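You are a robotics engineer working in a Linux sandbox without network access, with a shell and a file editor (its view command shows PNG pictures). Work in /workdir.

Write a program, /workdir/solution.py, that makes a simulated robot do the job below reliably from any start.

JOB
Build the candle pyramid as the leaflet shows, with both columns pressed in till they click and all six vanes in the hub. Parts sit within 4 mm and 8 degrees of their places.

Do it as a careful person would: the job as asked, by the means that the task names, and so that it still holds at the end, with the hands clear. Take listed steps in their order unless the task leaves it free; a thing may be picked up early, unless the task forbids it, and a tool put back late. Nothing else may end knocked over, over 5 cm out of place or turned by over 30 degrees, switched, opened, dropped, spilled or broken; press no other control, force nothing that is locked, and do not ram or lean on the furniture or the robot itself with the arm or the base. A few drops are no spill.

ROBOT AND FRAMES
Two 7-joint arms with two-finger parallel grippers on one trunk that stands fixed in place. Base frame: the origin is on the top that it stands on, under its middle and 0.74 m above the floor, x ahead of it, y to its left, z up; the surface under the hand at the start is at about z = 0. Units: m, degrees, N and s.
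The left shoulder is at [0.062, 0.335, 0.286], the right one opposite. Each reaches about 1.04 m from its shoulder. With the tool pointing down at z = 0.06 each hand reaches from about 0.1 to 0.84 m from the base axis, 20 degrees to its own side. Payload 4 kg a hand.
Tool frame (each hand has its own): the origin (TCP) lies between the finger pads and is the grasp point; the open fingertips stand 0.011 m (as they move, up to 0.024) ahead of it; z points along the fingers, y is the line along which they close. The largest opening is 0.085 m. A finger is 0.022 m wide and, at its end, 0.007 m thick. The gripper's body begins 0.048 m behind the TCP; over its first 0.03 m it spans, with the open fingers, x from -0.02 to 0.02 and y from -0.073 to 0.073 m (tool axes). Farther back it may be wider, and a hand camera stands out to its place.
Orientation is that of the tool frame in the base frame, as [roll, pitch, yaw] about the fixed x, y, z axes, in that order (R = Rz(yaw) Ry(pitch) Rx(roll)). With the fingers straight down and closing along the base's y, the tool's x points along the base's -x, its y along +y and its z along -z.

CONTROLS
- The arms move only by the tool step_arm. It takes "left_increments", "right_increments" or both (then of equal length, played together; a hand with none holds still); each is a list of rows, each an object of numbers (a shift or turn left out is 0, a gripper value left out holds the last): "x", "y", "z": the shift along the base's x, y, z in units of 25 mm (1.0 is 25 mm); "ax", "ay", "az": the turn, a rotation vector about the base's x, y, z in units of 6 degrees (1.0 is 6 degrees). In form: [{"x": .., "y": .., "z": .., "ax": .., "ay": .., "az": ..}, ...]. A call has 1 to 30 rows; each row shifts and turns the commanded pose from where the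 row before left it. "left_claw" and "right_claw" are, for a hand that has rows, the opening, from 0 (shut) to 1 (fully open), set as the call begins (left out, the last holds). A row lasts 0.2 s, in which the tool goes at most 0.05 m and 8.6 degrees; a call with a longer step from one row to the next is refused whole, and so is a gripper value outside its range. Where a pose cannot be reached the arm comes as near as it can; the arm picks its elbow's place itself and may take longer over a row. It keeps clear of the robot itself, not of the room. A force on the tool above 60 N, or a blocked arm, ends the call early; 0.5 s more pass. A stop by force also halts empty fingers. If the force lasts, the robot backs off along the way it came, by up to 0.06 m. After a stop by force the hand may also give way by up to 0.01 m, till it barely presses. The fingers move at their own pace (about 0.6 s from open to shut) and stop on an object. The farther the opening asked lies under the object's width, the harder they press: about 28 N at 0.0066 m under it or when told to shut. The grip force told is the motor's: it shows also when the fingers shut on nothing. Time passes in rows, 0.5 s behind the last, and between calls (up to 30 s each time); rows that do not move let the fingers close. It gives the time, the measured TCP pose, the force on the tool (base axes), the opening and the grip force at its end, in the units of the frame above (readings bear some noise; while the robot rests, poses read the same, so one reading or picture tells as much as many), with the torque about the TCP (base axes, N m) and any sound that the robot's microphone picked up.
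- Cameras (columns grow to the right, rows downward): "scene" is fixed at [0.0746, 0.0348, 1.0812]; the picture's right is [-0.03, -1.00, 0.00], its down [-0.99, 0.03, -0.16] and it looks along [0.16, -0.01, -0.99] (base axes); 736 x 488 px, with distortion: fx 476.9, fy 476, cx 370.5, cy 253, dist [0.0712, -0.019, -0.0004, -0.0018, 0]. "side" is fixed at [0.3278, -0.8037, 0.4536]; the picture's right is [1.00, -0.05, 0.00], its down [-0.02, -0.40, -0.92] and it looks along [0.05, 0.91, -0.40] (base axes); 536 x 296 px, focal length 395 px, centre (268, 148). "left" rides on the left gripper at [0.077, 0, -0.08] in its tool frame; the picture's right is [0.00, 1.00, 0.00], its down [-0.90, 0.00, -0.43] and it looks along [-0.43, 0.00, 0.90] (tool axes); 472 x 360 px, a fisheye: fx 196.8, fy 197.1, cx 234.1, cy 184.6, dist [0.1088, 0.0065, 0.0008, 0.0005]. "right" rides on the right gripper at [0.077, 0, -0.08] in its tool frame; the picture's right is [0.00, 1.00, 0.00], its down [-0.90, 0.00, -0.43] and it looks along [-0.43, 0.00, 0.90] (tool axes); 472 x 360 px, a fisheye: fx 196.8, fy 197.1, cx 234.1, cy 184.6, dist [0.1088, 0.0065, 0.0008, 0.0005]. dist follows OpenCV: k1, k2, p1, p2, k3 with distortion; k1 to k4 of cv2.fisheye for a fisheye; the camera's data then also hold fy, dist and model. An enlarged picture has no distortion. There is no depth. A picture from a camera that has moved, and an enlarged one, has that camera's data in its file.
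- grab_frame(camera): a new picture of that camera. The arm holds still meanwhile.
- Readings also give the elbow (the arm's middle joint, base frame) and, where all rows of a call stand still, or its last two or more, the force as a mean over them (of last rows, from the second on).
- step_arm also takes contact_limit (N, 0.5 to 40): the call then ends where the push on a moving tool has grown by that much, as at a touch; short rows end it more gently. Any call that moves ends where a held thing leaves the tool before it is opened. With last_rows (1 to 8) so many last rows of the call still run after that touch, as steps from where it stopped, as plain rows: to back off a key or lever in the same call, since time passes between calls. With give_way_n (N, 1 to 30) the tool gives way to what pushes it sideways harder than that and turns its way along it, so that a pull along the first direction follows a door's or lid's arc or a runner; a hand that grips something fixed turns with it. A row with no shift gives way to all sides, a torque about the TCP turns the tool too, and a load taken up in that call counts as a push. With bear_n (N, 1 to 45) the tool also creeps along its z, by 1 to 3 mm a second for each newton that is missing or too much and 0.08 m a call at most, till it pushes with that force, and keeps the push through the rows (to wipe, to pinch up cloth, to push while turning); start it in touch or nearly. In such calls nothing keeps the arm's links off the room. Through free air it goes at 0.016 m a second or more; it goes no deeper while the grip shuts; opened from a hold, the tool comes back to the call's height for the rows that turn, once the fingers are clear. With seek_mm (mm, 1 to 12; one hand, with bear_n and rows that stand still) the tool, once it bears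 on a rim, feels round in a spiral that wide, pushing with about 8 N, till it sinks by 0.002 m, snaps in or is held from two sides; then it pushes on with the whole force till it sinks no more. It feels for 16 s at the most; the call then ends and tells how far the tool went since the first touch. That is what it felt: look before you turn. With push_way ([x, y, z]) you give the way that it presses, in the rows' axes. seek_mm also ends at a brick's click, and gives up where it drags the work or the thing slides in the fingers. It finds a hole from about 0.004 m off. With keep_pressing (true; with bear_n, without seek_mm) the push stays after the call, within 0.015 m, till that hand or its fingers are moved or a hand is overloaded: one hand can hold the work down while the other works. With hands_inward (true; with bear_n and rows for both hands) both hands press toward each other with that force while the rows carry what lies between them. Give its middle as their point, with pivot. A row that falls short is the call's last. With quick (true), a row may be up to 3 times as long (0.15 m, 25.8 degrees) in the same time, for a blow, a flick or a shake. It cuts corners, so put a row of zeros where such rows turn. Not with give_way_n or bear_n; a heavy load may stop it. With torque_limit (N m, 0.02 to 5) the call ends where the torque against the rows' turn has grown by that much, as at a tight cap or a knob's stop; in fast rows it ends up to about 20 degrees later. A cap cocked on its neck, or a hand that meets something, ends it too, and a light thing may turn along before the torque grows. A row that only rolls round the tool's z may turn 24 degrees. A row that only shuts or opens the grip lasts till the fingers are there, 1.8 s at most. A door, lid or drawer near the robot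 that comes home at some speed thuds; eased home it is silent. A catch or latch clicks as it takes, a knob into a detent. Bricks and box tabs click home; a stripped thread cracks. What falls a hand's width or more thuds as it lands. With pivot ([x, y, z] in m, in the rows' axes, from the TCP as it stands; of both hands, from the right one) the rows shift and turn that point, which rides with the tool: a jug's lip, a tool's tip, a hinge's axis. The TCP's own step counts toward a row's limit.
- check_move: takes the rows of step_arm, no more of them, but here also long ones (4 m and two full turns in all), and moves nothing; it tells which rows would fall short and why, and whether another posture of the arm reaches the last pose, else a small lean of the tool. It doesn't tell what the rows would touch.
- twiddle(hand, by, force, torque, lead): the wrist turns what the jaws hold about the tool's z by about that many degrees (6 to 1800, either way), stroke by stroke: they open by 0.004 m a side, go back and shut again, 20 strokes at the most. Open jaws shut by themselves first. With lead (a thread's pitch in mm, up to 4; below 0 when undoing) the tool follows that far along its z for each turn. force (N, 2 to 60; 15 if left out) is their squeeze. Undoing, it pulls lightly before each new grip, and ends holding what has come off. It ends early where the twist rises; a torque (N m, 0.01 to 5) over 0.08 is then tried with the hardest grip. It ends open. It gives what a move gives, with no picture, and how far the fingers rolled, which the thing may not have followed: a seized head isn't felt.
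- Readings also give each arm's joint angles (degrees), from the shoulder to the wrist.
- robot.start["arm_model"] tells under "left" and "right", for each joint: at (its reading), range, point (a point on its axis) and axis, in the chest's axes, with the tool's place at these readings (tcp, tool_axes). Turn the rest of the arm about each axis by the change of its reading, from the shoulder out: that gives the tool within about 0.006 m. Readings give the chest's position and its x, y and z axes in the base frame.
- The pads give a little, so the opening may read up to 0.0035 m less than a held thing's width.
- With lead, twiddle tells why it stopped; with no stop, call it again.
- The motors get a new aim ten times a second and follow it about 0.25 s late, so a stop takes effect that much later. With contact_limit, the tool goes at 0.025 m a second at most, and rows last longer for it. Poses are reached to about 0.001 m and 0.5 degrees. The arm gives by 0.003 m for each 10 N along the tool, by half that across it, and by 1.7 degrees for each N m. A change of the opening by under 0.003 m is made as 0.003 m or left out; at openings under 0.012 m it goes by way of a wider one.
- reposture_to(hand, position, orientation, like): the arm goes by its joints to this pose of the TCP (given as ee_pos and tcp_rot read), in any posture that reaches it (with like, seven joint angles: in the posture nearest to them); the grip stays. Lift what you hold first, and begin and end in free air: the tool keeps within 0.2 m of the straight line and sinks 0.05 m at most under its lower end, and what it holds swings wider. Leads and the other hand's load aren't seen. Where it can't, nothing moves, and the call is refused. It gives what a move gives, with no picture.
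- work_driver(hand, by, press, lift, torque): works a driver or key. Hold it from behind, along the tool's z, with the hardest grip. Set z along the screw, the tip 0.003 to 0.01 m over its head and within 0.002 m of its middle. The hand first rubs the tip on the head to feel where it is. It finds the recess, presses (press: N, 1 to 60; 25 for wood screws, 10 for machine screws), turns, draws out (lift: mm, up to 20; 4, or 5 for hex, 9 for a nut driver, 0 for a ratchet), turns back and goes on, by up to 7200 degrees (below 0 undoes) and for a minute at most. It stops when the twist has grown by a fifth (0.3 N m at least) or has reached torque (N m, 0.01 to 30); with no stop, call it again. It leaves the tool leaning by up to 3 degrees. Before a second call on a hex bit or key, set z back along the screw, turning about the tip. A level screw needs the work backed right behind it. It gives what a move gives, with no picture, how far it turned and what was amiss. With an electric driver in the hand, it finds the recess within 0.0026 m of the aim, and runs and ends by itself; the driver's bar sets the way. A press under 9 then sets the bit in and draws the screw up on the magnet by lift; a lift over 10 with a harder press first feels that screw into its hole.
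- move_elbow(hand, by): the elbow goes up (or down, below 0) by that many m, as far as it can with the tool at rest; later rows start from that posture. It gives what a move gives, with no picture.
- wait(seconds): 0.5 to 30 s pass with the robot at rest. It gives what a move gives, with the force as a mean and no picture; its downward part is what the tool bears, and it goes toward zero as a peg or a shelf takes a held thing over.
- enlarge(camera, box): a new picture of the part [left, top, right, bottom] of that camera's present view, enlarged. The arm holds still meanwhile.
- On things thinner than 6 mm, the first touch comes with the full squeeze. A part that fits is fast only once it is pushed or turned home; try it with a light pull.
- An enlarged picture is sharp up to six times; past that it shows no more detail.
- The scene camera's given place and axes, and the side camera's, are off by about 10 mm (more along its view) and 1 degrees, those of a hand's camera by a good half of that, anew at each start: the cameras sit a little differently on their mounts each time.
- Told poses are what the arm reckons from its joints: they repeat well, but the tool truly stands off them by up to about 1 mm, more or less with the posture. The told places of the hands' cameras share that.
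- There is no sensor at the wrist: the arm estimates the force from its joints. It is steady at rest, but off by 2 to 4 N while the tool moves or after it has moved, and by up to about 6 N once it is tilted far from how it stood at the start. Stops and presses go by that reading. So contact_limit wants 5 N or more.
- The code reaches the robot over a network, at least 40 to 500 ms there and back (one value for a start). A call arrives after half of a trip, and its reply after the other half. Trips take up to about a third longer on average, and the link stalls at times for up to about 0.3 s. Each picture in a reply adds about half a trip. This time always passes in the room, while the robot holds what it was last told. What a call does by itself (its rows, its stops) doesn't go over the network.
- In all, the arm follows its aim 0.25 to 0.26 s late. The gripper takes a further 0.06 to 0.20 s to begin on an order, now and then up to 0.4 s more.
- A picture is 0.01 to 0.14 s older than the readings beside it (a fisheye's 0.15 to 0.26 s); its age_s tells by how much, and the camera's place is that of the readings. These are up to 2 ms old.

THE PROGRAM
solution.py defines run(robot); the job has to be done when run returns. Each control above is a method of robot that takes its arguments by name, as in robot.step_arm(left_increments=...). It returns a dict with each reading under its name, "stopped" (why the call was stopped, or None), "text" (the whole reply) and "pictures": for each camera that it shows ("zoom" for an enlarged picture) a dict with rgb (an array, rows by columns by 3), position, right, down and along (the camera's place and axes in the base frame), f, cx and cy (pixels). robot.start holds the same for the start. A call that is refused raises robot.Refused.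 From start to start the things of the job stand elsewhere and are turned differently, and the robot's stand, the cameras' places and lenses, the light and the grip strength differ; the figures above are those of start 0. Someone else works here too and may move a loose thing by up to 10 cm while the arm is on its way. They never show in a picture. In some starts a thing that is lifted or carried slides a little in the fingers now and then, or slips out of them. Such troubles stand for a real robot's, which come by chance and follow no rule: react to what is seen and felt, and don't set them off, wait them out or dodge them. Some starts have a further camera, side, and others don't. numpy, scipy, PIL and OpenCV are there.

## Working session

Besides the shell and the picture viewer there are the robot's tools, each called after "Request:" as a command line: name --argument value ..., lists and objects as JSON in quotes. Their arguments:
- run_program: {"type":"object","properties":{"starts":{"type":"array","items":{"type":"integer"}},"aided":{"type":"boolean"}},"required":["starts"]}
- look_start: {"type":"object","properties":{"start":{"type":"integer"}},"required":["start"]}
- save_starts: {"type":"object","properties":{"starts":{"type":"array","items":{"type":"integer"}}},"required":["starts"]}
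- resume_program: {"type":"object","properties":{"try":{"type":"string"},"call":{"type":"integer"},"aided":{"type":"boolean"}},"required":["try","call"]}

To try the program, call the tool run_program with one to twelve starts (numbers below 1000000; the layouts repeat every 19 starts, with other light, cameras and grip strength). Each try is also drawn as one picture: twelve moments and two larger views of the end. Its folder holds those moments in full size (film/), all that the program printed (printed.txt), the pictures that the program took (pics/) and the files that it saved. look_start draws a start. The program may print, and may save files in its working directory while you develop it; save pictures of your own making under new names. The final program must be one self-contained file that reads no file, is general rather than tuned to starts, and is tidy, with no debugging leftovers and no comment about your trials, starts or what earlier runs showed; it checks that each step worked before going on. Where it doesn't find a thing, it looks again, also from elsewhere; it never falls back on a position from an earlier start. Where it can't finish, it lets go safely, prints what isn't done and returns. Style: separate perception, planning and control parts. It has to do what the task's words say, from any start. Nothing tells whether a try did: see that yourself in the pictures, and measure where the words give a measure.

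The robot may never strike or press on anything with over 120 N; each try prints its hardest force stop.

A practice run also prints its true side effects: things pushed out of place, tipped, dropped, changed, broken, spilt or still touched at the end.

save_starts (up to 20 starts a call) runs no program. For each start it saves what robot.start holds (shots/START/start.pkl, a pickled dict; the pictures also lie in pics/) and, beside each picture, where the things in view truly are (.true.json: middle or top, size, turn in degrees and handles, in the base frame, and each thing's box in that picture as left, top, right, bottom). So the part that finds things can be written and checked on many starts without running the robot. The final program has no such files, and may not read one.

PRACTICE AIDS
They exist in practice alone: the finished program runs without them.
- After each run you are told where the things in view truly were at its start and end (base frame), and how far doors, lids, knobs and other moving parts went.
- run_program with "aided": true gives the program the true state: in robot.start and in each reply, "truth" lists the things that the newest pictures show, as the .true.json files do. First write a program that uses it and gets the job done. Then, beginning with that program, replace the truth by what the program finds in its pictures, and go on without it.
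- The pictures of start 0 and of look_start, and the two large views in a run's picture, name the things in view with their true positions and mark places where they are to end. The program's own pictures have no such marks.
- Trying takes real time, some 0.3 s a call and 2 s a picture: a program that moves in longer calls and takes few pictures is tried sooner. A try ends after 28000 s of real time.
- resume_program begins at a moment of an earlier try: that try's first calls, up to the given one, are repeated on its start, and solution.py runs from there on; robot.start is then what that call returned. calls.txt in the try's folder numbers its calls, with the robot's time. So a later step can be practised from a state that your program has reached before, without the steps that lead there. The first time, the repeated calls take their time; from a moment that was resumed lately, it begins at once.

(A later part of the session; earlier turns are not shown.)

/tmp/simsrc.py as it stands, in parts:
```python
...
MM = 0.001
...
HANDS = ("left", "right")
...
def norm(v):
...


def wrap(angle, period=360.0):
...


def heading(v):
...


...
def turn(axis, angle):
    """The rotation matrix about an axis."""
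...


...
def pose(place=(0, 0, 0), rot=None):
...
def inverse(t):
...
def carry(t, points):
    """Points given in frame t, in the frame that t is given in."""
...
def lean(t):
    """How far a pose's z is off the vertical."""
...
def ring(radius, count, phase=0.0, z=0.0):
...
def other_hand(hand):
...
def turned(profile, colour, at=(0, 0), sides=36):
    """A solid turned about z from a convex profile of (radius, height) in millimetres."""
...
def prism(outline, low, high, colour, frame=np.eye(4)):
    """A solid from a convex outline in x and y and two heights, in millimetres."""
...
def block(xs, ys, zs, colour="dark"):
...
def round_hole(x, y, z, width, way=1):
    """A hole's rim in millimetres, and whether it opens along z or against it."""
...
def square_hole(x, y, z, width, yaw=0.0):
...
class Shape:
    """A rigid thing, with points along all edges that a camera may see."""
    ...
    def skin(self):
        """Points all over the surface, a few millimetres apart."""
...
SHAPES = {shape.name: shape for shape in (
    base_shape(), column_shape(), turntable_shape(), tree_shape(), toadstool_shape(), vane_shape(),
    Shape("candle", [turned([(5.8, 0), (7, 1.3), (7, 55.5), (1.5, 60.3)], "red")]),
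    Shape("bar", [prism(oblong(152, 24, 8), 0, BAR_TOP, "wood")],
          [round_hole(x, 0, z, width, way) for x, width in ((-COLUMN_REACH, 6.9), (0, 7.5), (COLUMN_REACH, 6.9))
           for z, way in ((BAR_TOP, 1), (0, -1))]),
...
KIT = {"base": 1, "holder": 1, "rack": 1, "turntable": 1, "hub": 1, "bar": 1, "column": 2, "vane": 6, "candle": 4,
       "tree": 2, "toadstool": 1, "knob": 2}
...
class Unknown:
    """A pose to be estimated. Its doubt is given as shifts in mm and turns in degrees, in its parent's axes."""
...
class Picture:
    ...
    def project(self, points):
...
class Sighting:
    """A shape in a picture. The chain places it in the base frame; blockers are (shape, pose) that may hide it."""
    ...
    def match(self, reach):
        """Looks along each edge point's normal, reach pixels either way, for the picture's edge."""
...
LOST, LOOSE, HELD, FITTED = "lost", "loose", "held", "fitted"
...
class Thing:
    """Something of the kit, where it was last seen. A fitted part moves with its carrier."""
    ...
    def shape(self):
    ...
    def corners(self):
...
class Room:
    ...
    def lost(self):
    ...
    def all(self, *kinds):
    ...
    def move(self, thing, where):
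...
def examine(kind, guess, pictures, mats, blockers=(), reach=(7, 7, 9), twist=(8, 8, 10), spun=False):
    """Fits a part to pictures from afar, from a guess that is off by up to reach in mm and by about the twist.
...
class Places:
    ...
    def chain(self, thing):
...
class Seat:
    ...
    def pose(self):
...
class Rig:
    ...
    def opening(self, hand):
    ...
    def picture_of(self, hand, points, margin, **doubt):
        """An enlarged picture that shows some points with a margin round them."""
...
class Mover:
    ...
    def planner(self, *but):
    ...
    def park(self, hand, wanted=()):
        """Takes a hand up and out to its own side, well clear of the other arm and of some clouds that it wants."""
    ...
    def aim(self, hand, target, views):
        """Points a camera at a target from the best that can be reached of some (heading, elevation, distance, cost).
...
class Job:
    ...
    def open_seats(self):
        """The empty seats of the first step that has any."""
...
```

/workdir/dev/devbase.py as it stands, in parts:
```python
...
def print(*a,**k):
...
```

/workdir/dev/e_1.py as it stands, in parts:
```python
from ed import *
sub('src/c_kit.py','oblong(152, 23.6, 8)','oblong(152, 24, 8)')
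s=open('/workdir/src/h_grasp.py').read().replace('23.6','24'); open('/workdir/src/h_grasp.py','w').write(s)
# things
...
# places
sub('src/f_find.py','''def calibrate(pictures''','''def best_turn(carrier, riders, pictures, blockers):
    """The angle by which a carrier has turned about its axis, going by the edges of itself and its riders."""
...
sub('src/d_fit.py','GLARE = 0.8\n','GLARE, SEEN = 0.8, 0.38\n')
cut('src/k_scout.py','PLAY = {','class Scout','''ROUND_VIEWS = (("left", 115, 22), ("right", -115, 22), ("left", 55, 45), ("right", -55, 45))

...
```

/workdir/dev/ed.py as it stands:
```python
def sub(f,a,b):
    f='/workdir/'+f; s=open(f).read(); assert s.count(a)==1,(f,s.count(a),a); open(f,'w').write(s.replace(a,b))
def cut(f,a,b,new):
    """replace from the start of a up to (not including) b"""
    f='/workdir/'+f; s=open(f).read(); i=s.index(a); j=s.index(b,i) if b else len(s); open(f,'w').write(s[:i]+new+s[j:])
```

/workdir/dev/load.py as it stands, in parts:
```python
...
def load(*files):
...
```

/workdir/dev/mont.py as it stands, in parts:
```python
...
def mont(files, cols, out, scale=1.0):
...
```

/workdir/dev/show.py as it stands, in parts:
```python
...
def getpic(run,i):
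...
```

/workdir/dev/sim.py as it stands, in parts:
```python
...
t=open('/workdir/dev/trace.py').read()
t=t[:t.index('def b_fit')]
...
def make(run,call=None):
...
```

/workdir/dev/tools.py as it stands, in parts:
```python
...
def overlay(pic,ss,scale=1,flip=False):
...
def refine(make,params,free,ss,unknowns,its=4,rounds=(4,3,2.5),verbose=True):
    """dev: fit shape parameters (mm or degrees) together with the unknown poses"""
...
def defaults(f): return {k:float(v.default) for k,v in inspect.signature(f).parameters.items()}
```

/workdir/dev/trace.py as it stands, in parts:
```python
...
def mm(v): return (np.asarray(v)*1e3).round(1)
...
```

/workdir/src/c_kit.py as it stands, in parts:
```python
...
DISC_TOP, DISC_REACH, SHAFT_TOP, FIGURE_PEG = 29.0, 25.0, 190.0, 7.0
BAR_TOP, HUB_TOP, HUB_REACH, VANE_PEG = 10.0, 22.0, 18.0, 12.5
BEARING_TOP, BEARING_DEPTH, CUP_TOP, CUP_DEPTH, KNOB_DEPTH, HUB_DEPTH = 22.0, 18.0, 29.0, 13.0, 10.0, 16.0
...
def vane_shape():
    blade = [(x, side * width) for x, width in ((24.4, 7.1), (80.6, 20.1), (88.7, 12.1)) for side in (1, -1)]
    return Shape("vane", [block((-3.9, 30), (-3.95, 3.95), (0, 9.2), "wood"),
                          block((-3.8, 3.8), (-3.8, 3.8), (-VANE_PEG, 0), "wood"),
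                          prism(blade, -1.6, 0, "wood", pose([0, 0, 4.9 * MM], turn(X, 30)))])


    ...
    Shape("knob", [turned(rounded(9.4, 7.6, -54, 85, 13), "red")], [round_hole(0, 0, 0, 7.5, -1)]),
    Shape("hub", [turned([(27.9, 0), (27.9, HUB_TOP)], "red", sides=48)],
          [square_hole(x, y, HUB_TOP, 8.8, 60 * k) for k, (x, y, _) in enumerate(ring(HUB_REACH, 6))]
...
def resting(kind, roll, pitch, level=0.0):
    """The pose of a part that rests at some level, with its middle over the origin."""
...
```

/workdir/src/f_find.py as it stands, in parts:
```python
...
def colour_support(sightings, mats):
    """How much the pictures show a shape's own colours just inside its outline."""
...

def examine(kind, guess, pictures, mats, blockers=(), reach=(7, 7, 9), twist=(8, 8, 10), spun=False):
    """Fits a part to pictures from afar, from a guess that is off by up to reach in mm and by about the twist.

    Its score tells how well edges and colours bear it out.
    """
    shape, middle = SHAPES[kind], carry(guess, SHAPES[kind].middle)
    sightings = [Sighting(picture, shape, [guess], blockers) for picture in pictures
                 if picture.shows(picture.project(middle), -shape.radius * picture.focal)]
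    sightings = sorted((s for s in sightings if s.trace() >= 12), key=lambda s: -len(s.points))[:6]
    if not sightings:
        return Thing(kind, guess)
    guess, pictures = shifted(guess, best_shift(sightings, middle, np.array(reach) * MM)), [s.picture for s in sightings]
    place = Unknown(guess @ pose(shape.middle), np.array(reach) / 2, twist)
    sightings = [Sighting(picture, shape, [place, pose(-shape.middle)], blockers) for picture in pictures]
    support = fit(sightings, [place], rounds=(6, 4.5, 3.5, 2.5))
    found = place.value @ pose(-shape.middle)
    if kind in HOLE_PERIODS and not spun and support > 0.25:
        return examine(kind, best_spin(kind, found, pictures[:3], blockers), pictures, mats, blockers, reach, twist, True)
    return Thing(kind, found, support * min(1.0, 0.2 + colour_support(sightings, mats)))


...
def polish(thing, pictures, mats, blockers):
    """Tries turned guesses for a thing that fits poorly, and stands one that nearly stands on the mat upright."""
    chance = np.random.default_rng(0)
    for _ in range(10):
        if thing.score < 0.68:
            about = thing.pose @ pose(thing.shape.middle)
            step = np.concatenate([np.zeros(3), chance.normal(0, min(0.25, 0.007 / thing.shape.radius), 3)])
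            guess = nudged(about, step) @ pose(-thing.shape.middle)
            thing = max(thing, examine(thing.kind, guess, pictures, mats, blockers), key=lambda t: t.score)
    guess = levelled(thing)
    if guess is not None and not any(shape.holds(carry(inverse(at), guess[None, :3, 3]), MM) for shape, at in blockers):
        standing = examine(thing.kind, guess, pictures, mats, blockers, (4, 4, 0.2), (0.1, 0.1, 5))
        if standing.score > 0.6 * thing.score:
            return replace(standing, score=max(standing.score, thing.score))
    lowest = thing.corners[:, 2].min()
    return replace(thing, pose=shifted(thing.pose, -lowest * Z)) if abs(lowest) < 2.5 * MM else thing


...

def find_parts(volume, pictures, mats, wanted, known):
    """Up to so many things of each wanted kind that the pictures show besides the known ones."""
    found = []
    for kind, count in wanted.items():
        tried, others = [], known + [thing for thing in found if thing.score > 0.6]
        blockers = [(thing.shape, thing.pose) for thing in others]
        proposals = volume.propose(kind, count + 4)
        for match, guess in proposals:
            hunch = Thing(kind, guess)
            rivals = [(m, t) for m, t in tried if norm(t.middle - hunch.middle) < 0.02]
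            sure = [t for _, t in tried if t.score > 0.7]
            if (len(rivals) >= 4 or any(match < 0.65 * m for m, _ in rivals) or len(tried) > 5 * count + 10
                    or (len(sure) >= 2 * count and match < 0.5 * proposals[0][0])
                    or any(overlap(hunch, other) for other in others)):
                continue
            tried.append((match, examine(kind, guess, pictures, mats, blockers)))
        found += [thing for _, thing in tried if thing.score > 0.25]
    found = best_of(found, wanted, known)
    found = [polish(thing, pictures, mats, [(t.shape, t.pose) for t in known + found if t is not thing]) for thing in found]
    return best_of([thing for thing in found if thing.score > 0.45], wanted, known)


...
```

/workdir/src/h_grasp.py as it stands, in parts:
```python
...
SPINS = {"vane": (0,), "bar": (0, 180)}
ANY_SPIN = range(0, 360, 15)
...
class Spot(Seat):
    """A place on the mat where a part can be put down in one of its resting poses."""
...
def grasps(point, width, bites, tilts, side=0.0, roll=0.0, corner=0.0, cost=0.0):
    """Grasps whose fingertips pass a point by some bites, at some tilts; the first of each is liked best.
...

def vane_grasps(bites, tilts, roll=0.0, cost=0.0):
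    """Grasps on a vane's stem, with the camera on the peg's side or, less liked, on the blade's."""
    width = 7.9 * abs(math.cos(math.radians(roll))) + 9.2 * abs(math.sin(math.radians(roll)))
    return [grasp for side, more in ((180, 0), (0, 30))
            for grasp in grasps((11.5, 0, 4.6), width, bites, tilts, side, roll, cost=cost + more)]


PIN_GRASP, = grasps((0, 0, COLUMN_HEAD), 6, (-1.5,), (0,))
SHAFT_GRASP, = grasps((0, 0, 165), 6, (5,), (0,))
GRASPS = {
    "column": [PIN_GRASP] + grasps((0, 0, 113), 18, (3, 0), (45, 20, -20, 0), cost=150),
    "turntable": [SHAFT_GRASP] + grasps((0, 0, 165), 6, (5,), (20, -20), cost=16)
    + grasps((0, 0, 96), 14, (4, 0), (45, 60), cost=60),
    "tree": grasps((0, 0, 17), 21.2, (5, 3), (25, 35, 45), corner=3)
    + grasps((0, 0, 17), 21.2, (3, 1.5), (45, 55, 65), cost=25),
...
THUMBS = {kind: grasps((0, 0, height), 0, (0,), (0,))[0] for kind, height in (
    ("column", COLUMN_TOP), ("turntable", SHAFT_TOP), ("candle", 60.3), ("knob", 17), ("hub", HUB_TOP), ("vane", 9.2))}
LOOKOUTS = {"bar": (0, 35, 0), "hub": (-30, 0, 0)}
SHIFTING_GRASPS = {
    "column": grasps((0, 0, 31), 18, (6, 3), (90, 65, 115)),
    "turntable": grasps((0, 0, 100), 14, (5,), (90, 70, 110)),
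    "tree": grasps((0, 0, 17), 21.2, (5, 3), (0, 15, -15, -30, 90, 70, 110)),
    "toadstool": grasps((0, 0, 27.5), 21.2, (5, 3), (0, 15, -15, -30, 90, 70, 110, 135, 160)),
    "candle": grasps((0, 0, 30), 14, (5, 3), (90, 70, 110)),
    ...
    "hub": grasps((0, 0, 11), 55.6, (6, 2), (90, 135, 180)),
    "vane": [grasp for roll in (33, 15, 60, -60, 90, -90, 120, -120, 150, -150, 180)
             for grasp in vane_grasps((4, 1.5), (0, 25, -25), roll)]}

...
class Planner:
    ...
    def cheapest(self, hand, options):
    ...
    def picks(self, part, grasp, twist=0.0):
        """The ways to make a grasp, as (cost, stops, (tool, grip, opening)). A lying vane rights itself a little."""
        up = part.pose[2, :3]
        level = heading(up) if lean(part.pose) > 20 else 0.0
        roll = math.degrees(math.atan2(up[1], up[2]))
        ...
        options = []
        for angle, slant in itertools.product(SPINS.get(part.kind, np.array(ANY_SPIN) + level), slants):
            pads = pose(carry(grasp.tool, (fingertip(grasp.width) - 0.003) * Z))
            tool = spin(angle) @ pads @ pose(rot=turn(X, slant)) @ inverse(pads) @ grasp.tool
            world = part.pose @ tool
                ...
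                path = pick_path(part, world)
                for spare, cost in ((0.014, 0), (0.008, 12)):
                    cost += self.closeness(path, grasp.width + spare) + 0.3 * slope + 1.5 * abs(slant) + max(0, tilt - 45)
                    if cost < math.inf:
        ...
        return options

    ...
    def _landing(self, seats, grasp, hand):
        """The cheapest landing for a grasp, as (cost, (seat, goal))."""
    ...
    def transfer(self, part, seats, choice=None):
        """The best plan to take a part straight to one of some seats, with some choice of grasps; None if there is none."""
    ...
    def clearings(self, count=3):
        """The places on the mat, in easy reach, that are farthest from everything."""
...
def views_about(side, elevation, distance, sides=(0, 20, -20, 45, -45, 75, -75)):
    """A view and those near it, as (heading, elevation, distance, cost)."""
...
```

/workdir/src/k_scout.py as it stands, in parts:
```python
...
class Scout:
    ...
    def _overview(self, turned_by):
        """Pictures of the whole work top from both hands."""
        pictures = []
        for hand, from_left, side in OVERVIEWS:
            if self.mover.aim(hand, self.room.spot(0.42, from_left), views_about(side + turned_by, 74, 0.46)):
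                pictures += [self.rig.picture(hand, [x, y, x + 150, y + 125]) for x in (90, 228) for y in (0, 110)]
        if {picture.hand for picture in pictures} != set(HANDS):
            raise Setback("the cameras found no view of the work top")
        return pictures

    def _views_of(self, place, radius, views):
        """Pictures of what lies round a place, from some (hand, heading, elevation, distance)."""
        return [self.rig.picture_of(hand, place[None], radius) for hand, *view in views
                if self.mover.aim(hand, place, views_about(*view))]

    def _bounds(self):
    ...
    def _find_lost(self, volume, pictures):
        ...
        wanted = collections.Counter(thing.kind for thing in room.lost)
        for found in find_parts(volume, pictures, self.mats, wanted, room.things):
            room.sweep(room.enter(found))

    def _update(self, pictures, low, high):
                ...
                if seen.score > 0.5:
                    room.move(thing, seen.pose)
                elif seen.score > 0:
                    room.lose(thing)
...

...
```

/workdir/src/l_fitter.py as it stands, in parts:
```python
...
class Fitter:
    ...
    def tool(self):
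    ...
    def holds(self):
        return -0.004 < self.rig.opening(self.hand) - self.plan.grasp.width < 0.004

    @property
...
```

View /workdir/view/a.png

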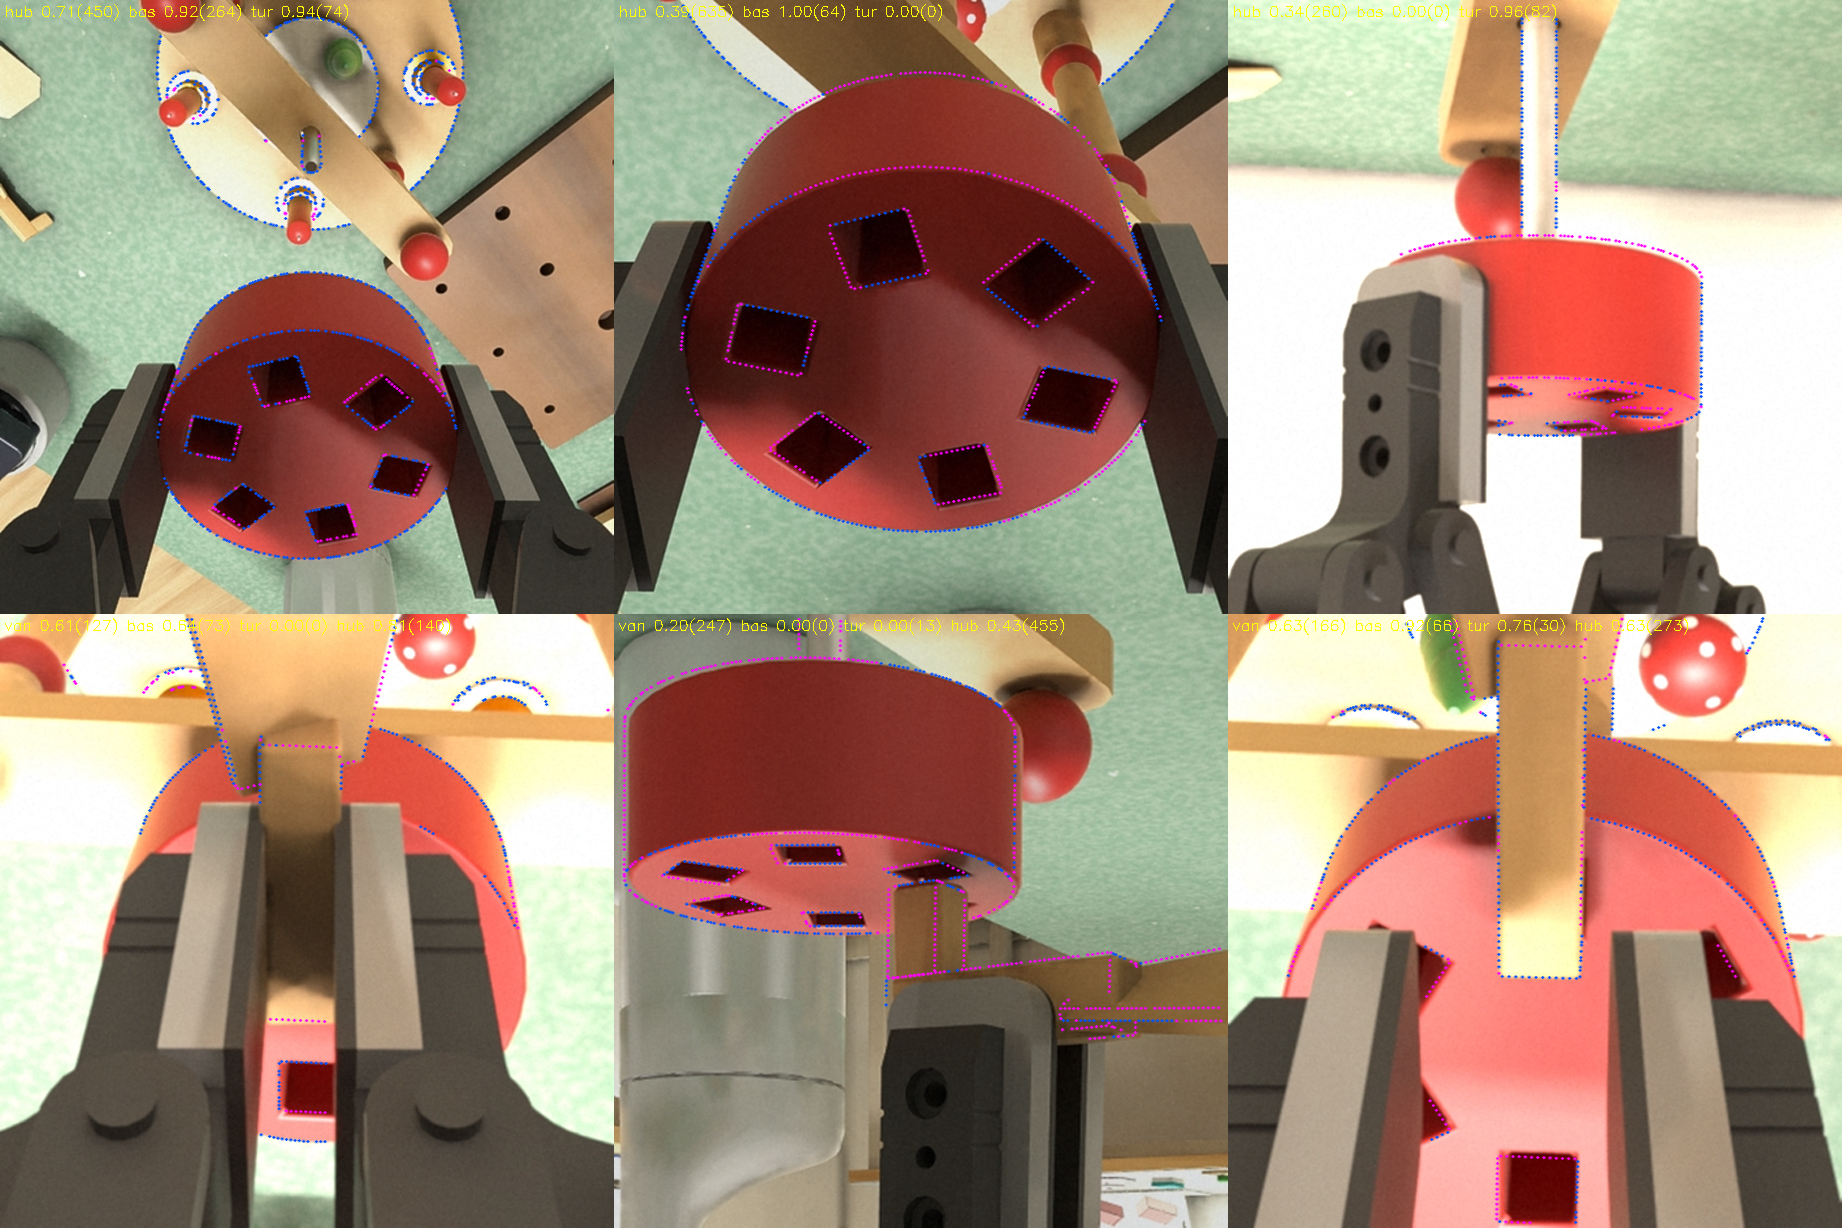

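```bash
cd /workdir/dev; cat > r1.py <<'E'
from show import *
def hub(R=27.9,H=22.,reach=18.,w=8.8,ch=.3):
    return Shape("hub",[turned([(R-ch,0),(R,ch),(R,H-ch),(R-ch,H)] if ch>.05 and CH else [(R,0),(R,H)],"red",sides=48)],[square_hole(x,y,H,w,60*k) for k,(x,y,_) in enumerate(ring(reach,6))]+[round_hole(0,0,0,7.5,-1)])
def vane(x0=-3.9,x1=30.,w=3.95,h=9.2,pw=3.8,px=3.8,peg=12.5,b0=24.4,w0=7.1,b1=80.6,w1=20.1,b2=88.7,w2=12.1,th=1.6,bz=4.9,ang=30.):
    blade=[(x,s*wd) for x,wd in((b0,w0),(b1,w1),(b2,w2)) for s in(1,-1)]
    return Shape("vane",[block((x0,x1),(-w,w),(0,h),"wood"),block((-px,px),(-pw,pw),(-peg,0),"wood"),prism(blade,-th,0,"wood",pose([0,0,bz*MM],turn(X,ang)))])
def build(kind,groups,run='016_start0'):
    ss,us=[],[]
    for g in groups:
        Ps=[getpic(run,i) for i in g]; p=Ps[0].rec
        T=[T for k,T in p['shown'] if k==kind][0]; u=Unknown(T,1.5,3); us.append(u)
        for n,P in enumerate(Ps):
            if n: P.chain[0]=Unknown(np.eye(4),.8,.15)
            us.append(P.wobble); ss.append(Sighting(P,SHAPES[kind],[u],[(SHAPES[k],t) for k,t in p['shown']+p['others'] if t is not T]))
    return ss,us
if __name__=='__main__':
  for CH in (0,1):
    ss,us=build('hub',[(12,),(13,14),(15,16),(17,18),(20,),(21,22),(23,24),(28,),(29,30),(37,38),(45,46),(53,54)])
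    P=defaults(hub); sh=refine(hub,P,['R','H','reach','w']+['ch']*CH,ss,us,5,(5,3,2.5))
  ss,us=build('vane',[(20,),(21,22),(23,24),(25,26),(28,),(29,30),(31,32),(33,34),(36,),(37,38),(39,40),(41,42),(44,),(45,46),(49,50),(52,),(53,54),(57,58)])
  P=defaults(vane); P['x1']=32.; sh=refine(vane,P,list(P),ss,us,6,(6,4,2.5))
  print([round(s.support,2) for s in ss])
  mont([overlay(ss[i].picture,[ss[i]],1.1) for i in(0,2,4,9,16,24)],3,'/workdir/view/a.png')
E
OPENBLAS_NUM_THREADS=1 python3 r1.py
```

```text
hub support 0.68 R=27.76(0.03) H=21.32(0.03) reach=17.98(0.02) w=8.82(0.02)
hub support 0.75 R=27.86(0.03) H=21.69(0.04) reach=17.99(0.02) w=8.83(0.02) ch=0.50(0.03)
vane support 0.67 x0=-4.06(0.04) x1=30.48(0.06) w=3.97(0.01) h=9.37(0.03) pw=3.69(0.01) px=3.91(0.02) peg=12.30(0.05) b0=23.89(0.06) w0=6.94(0.03) b1=82.98(0.90) w1=20.72(0.23) b2=90.24(0.98) w2=13.66(0.97) th=1.61(0.02) bz=5.61(0.03) ang=30.18(0.11)
[0.84, 0.66, 0.57, 0.64, 0.61, 0.63, 0.67, 0.79, 0.66, 0.79, 0.61, 0.76, 0.64, 0.77, 0.73, 0.65, 0.41, 0.58, 0.42, 0.75, 0.77, 0.77, 0.6, 0.83, 0.59, 0.76, 0.78, 0.75, 0.58, 0.68, 0.66]
```

View /workdir/view/a.png

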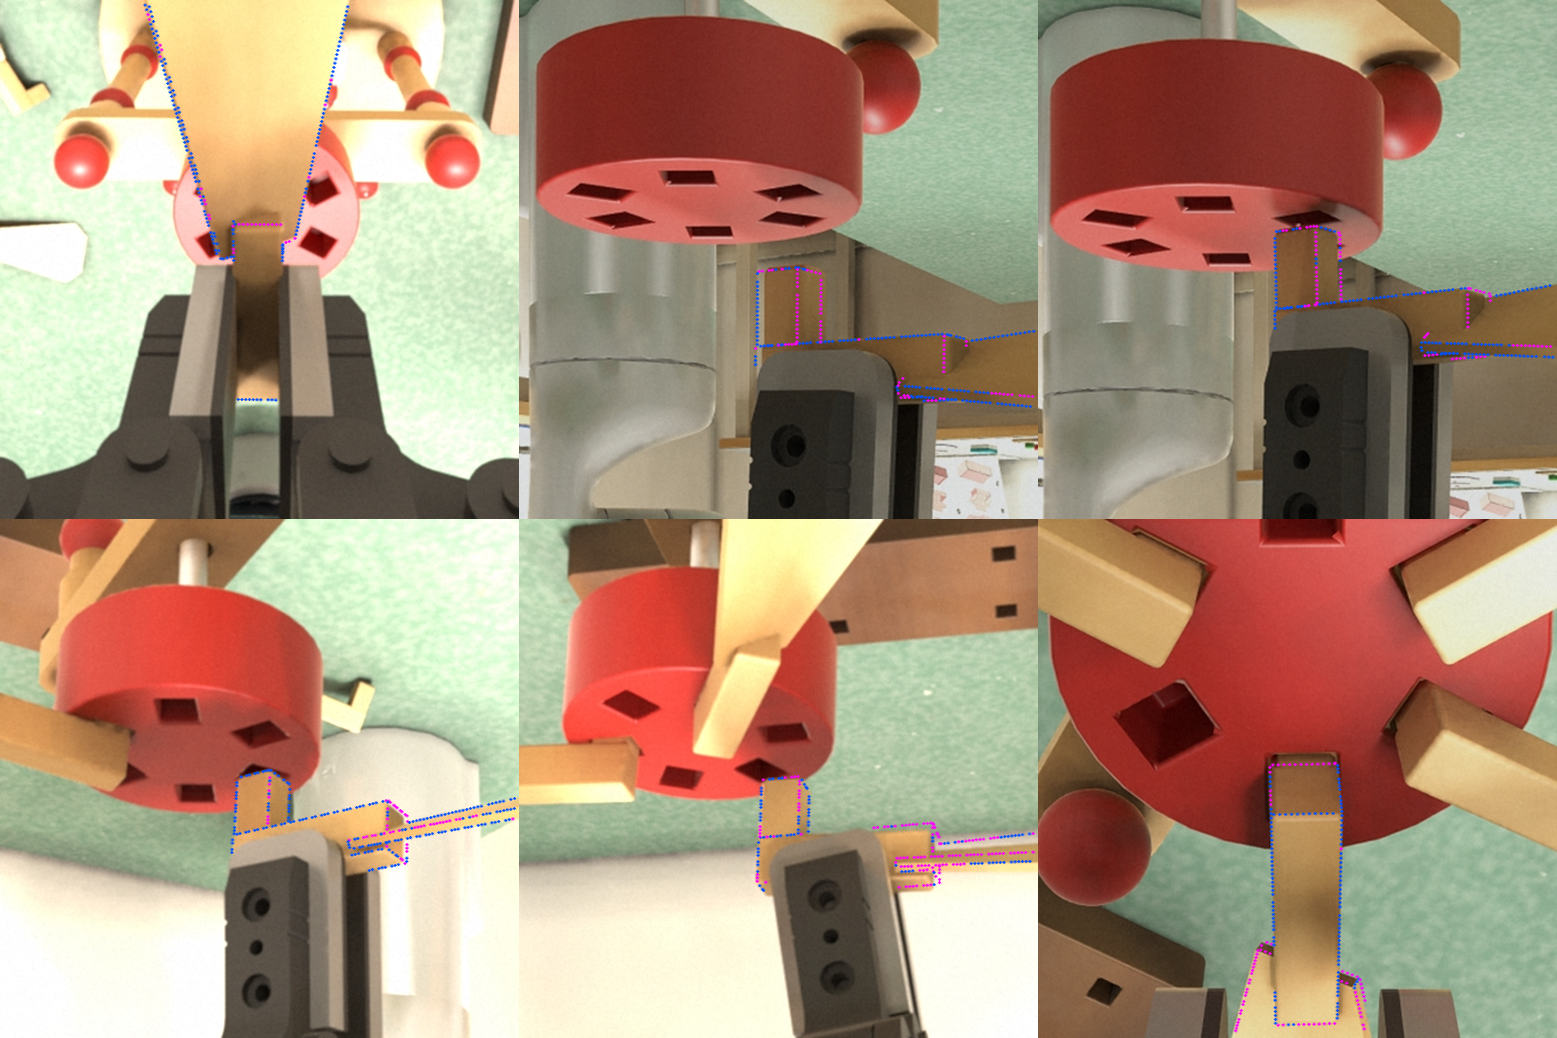

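```bash
cd /workdir/dev; python3 - <<'E'
from ed import *
sub('src/c_kit.py','BAR_TOP, HUB_TOP, HUB_REACH, VANE_PEG = 10.0, 22.0, 18.0, 12.5','BAR_TOP, HUB_TOP, HUB_REACH, VANE_PEG = 10.0, 21.8, 18.0, 12.3')
sub('src/c_kit.py','((24.4, 7.1), (80.6','((23.9, 6.95), (80.6')
sub('src/c_kit.py','block((-3.9, 30), (-3.95, 3.95), (0, 9.2), "wood")','block((-4.05, 30.5), (-3.97, 3.97), (0, 9.4), "wood")')
sub('src/c_kit.py','block((-3.8, 3.8), (-3.8, 3.8), (-VANE_PEG','block((-3.9, 3.9), (-3.75, 3.75), (-VANE_PEG')
sub('src/c_kit.py','4.9 * MM','5.5 * MM')
sub('src/c_kit.py','[turned([(27.9, 0), (27.9, HUB_TOP)], "red", sides=48)]','[turned([(27.35, 0), (27.9, 0.55), (27.9, HUB_TOP - 0.55), (27.35, HUB_TOP)], "red", sides=48)]')
sub('src/h_grasp.py','("vane", 9.2)','("vane", 9.4)')
E
ls ../runs/016_start0/st; cat > d4.py <<'E'
from sim import *
for c in (848,868):
    job=make('016_start0',c); seats=job.open_seats(); v=[t for t in job.room.all('vane') if t.state==LOOSE][0]
    print(c,mm(v.middle),Rotation.from_matrix(v.pose[:3,:3]).as_euler('xyz',degrees=True),mm(v.corners[:,2].min()),'seat heading',[heading(s.pose[:3,0]) for s in seats])
    P=job.mover.planner(v)
    for g in GRASPS['vane']+SHIFTING_GRASPS['vane']:
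        pk=P.picks(v,g)
        if pk: print(' ',g in GRASPS['vane'],'%.0f w%.1f'%(g.cost,g.width*1e3),len(pk),'%.0f'%min(p[0] for p in pk),['%.0f'%P.cheapest(h,pk)[0] for h in HANDS],['%.0f'%P._landing(seats,g,h)[0] for h in HANDS] if g in GRASPS['vane'] else '')
    for pl in P.clearings():
        out=[]
        for yaw in range(0,360,45):
            sp=Spot('vane',pose(pl+.001*Z,turn(Z,yaw))@resting('vane',-34,9)); r=P.transfer(Thing('vane',sp.pose),seats); out.append(r and '%s%.0f'%(r.hand[0],r.cost))
        print(mm(pl),out)
E
python3 d4.py
```

```text
1000.pkl
1033.pkl
1064.pkl
1101.pkl
1135.pkl
608.pkl
640.pkl
657.pkl
689.pkl
722.pkl
752.pkl
786.pkl
818.pkl
848.pkl
860.pkl
868.pkl
901.pkl
935.pkl
968.pkl
848 [159.8 268.6   6.8] [-27.625   9.562   5.19 ] -0.6 seat heading [-57.58479748036388]
  False 20 w11.6 2 21 ['inf', '117'] 
  False 31 w11.6 2 16 ['inf', '113'] 
  False 30 w11.6 2 59 ['inf', '171'] 
  False 50 w11.6 2 21 ['inf', '122'] 
  False 41 w11.6 2 55 ['inf', '166'] 
  False 61 w11.6 2 16 ['inf', '118'] 
  False 50 w10.0 2 31 ['inf', 'inf'] 
  False 61 w10.0 2 24 ['inf', 'inf'] 
  False 0 w11.9 1 70 ['inf', '107'] 
  False 11 w11.9 2 46 ['inf', '82'] 
  False 30 w11.9 1 70 ['inf', '102'] 
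  False 41 w11.9 2 46 ['inf', '77'] 
[200. 370.   0.] [None, None, None, None, 'r151', 'l147', 'l134', 'l165']
[440. 390.   0.] [None, 'l185', 'r273', 'l158', 'l121', 'l123', 'l122', 'l145']
[320. 390.   0.] [None, None, 'r315', 'r197', 'l149', 'l120', 'l120', 'l146']
868 [161.5 271.8  13.6] [151.382   5.595   5.271] 5.2 seat heading [-57.58479748036388]
  False 0 w11.9 1 74 ['inf', '105'] 
  False 11 w11.9 2 46 ['inf', '77'] 
  False 30 w11.9 1 74 ['inf', '102'] 
  False 41 w11.9 2 46 ['inf', '74'] 
  False 20 w11.4 2 25 ['inf', '131'] 
  False 31 w11.4 2 22 ['inf', '129'] 
  False 50 w11.4 2 17 ['inf', '133'] 
  False 61 w11.4 2 14 ['inf', '130'] 
  False 61 w7.9 1 58 ['inf', 'inf'] 
[200. 370.   0.] [None, None, None, None, 'r154', 'l138', 'l126', 'l159']
[440. 390.   0.] [None, 'l175', 'r278', 'l151', 'l112', 'l115', 'l115', 'l141']
[320. 390.   0.] [None, None, 'r316', 'r204', 'l142', 'l112', 'l113', 'l140']
```

```bash
cd /workdir/dev; cat > d5.py <<'E'
from show import *
S=[pickle.load(open(f'/workdir/runs/016_start0/st/{c}.pkl','rb')) for c in (848,868)]
kinds=[k for k,n in KIT.items() for _ in range(n)]
i=[n for n,(k,e) in enumerate(zip(kinds,S[0]['kit'])) if k=='vane' and e[2]=='loose'][0]
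Ps=[getpic('016_start0',n) for n in (60,61,62)]; ims=[]
print([p.rec['tag'] for p in Ps],[e[1] for e in (S[0]['kit'][i],S[1]['kit'][i])])
for s in S:
    T=s['kit'][i][0]; t=examine('vane',T,Ps,s['mats'],(),(3,3,1),2); print(t.score,mm(t.corners[:,2].min()) if 0 else t.corners[:,2].min())
    for P in Ps:
        sg=Sighting(P,SHAPES['vane'],[t.pose]); sg.match(2.5); im=overlay(P,[sg],3); u,v=(P.project(t.middle)*3).astype(int); im=np.pad(im,((250,250),(250,250),(0,0))); ims.append(im[v+50:v+450,u+50:u+450])
mont(ims,3,'/workdir/view/a.png')
E
OPENBLAS_NUM_THREADS=1 python3 d5.py
```

```text
['survey', 'survey', 'survey'] [0.9418158531994961, 0.9233305092155933]
0.92837206528082 -0.0002457792356787402
0.9312718240069036 0.00462581072259358
```

View /workdir/view/a.png

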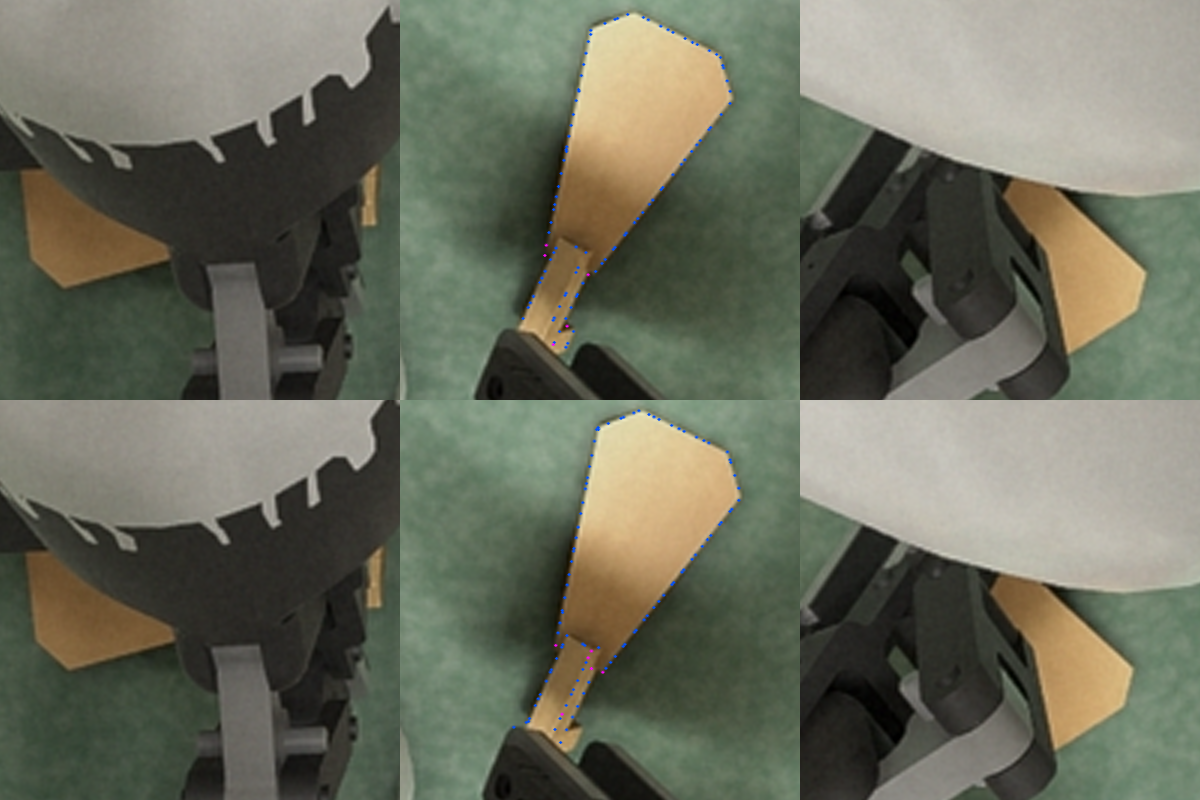

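```bash
cd /workdir/dev; python3 - <<'E'
from ed import *
sub('src/k_scout.py','''        return [self.rig.picture_of(hand, place[None], radius) for hand, *view in views
                if self.mover.aim(hand, place, views_about(*view))]
''','''        pictures = []
        for hand, *view in views:
            if norm((self.rig.tool(other_hand(hand))[:3, 3] - place) * [1, 1, 0.5]) < 0.2:
                self.mover.park(other_hand(hand))
            if self.mover.aim(hand, place, views_about(*view)):
                pictures.append(self.rig.picture_of(hand, place[None], radius))
        return pictures
''')
sub('src/k_scout.py','''                    room.move(thing, seen.pose)
''','''                    room.move(thing, polish(seen, pictures, self.mats, room.blockers(thing)).pose)
''')
sub('src/k_scout.py','''        for found in find_parts(volume, pictures, self.mats, wanted, room.things):''','''        for found in find_parts(volume, pictures, self.mats, wanted, room.things, room.lost):''')
sub('src/f_find.py','''    return Thing(kind, found, support * min(1.0, 0.2 + colour_support(sightings, mats)))
''','''    return Thing(kind, found, support * min(1.0, 0.2 + colour_support(sightings, mats)) * (1 - 0.2 * floats(shape, found, blockers)))
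''')
sub('src/f_find.py','''def examine(kind''','''def floats(shape, where, others):
    """Whether a thing touches neither the mat nor any of some other (shape, pose)."""
    points = carry(where, shape.skin[::max(1, len(shape.skin) // 200)])
    return carry(where, shape.corners)[:, 2].min() > 3 * MM and not any(
        other.holds(carry(inverse(at), points), 3 * MM).any() for other, at in others
        if norm(carry(at, other.middle) - points[0]) < other.radius + 2 * shape.radius)


def examine(kind''')
sub('src/f_find.py','''    chance = np.random.default_rng(0)
    for _ in range(10):
''','''    chance = np.random.default_rng(0)
    if thing.kind == "vane":
        flipped = examine("vane", thing.pose @ pose(0.0096 * Z, turn(X, 180)), pictures, mats, blockers)
        thing = max(thing, flipped, key=lambda t: t.score + 0.03 * t.pose[2, 2])
    for _ in range(10):
''')
sub('src/f_find.py','"""Tries turned guesses for a thing that fits poorly, and stands one that nearly stands on the mat upright."""','"""Tries a vane the other way up and turned guesses for what fits poorly; what nearly stands on the mat is stood up."""')
sub('src/f_find.py','''def find_parts(volume, pictures, mats, wanted, known):
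    """Up to so many things of each wanted kind that the pictures show besides the known ones."""
    found = []
''','''def find_parts(volume, pictures, mats, wanted, known, lost):
    """Up to so many things of each wanted kind that the pictures show besides the known ones, some perhaps where lost."""
    blockers = [(thing.shape, thing.pose) for thing in known]
    found = [examine(thing.kind, thing.pose, pictures, mats, blockers) for thing in lost if thing.pose is not None]
''')
cut('src/h_grasp.py','def vane_grasps','PIN_GRASP, =','''def vane_grasps(bites, tilts, roll=0.0):
    """Grasps on a vane's stem, with the camera on the peg's side or, less liked, on the blade's."""
    return [grasp for side, cost in ((180, 0), (0, 30))
            for grasp in grasps((11.5, 0, 4.7), 9.4 if roll % 180 else 7.9, bites, tilts, side, roll, cost=cost)]


''')
sub('src/h_grasp.py','''    "vane": [grasp for roll in (33, 15, 60, -60, 90, -90, 120, -120, 150, -150, 180)
             for grasp in vane_grasps((4, 1.5), (0, 25, -25), roll)]}''','''    "vane": [grasp for roll in (0, 90, -90, 180) for grasp in vane_grasps((3.5, 1.5), (0, 25, -25, 45, -45), roll)]}''')
cut('src/h_grasp.py','''        up = part.pose[2, :3]
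''','''            pads = pose(''','''        level = heading(part.pose[2, :3]) if lean(part.pose) > 20 else 0.0
        across = (part.pose @ grasp.tool)[2, 1] * grasp.tool[:3, 1], (part.pose @ grasp.tool)[2, 2] * grasp.tool[:3, 2]
        roll = wrap(math.degrees(math.atan2(*part.pose[2, 1:3]) - math.atan2(*-grasp.tool[1:3, 2])))
        slants = {-np.clip(roll, -most, most) for most in (0, 7, 14, 22, 32)} if part.kind == "vane" else (0,)
        options = []
        for angle, slant in itertools.product(SPINS.get(part.kind, np.array(ANY_SPIN) + level), slants):
''')
sub('src/h_grasp.py','''        across = (part.pose @ grasp.tool)[2, 1] * grasp.tool[:3, 1], (part.pose @ grasp.tool)[2, 2] * grasp.tool[:3, 2]
''','')
sub('src/h_grasp.py','''                for spare, cost in ((0.014, 0), (0.008, 12)):
''','''                for spare, cost in ((0.014, 0), (0.008 + 0.0001 * abs(slant), 12)):
''')
sub('src/h_grasp.py','A lying vane rights itself a little.','A lying vane rights itself in the fingers.')
sub('src/l_fitter.py','''        return -0.004 < self.rig.opening(self.hand) - self.plan.grasp.width < 0.004
''','''        return abs(self.rig.opening(self.hand) - self.plan.grasp.width) < 0.0042
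''')
E
timeout 550 python3 sim.py 016_start0 848; rm resume.txt; cd ..; python3 dev/build.py devbase.py trace.py
```

```text
PLAN t1430 c848 vane [159.8 268.6   6.8] lean 29 right Seat cost 48/268 tilt 20 side 5 cpu 1
 park left True t1434 c849
 watch True t1467 c862 side 160 (own -58) elev 40 dist 0.28 cpu 1.6
 park left True t1485 c872
 park right True t1489 c873
The pyramid is built.
END t 1489 cpu 6
2783 lines
```

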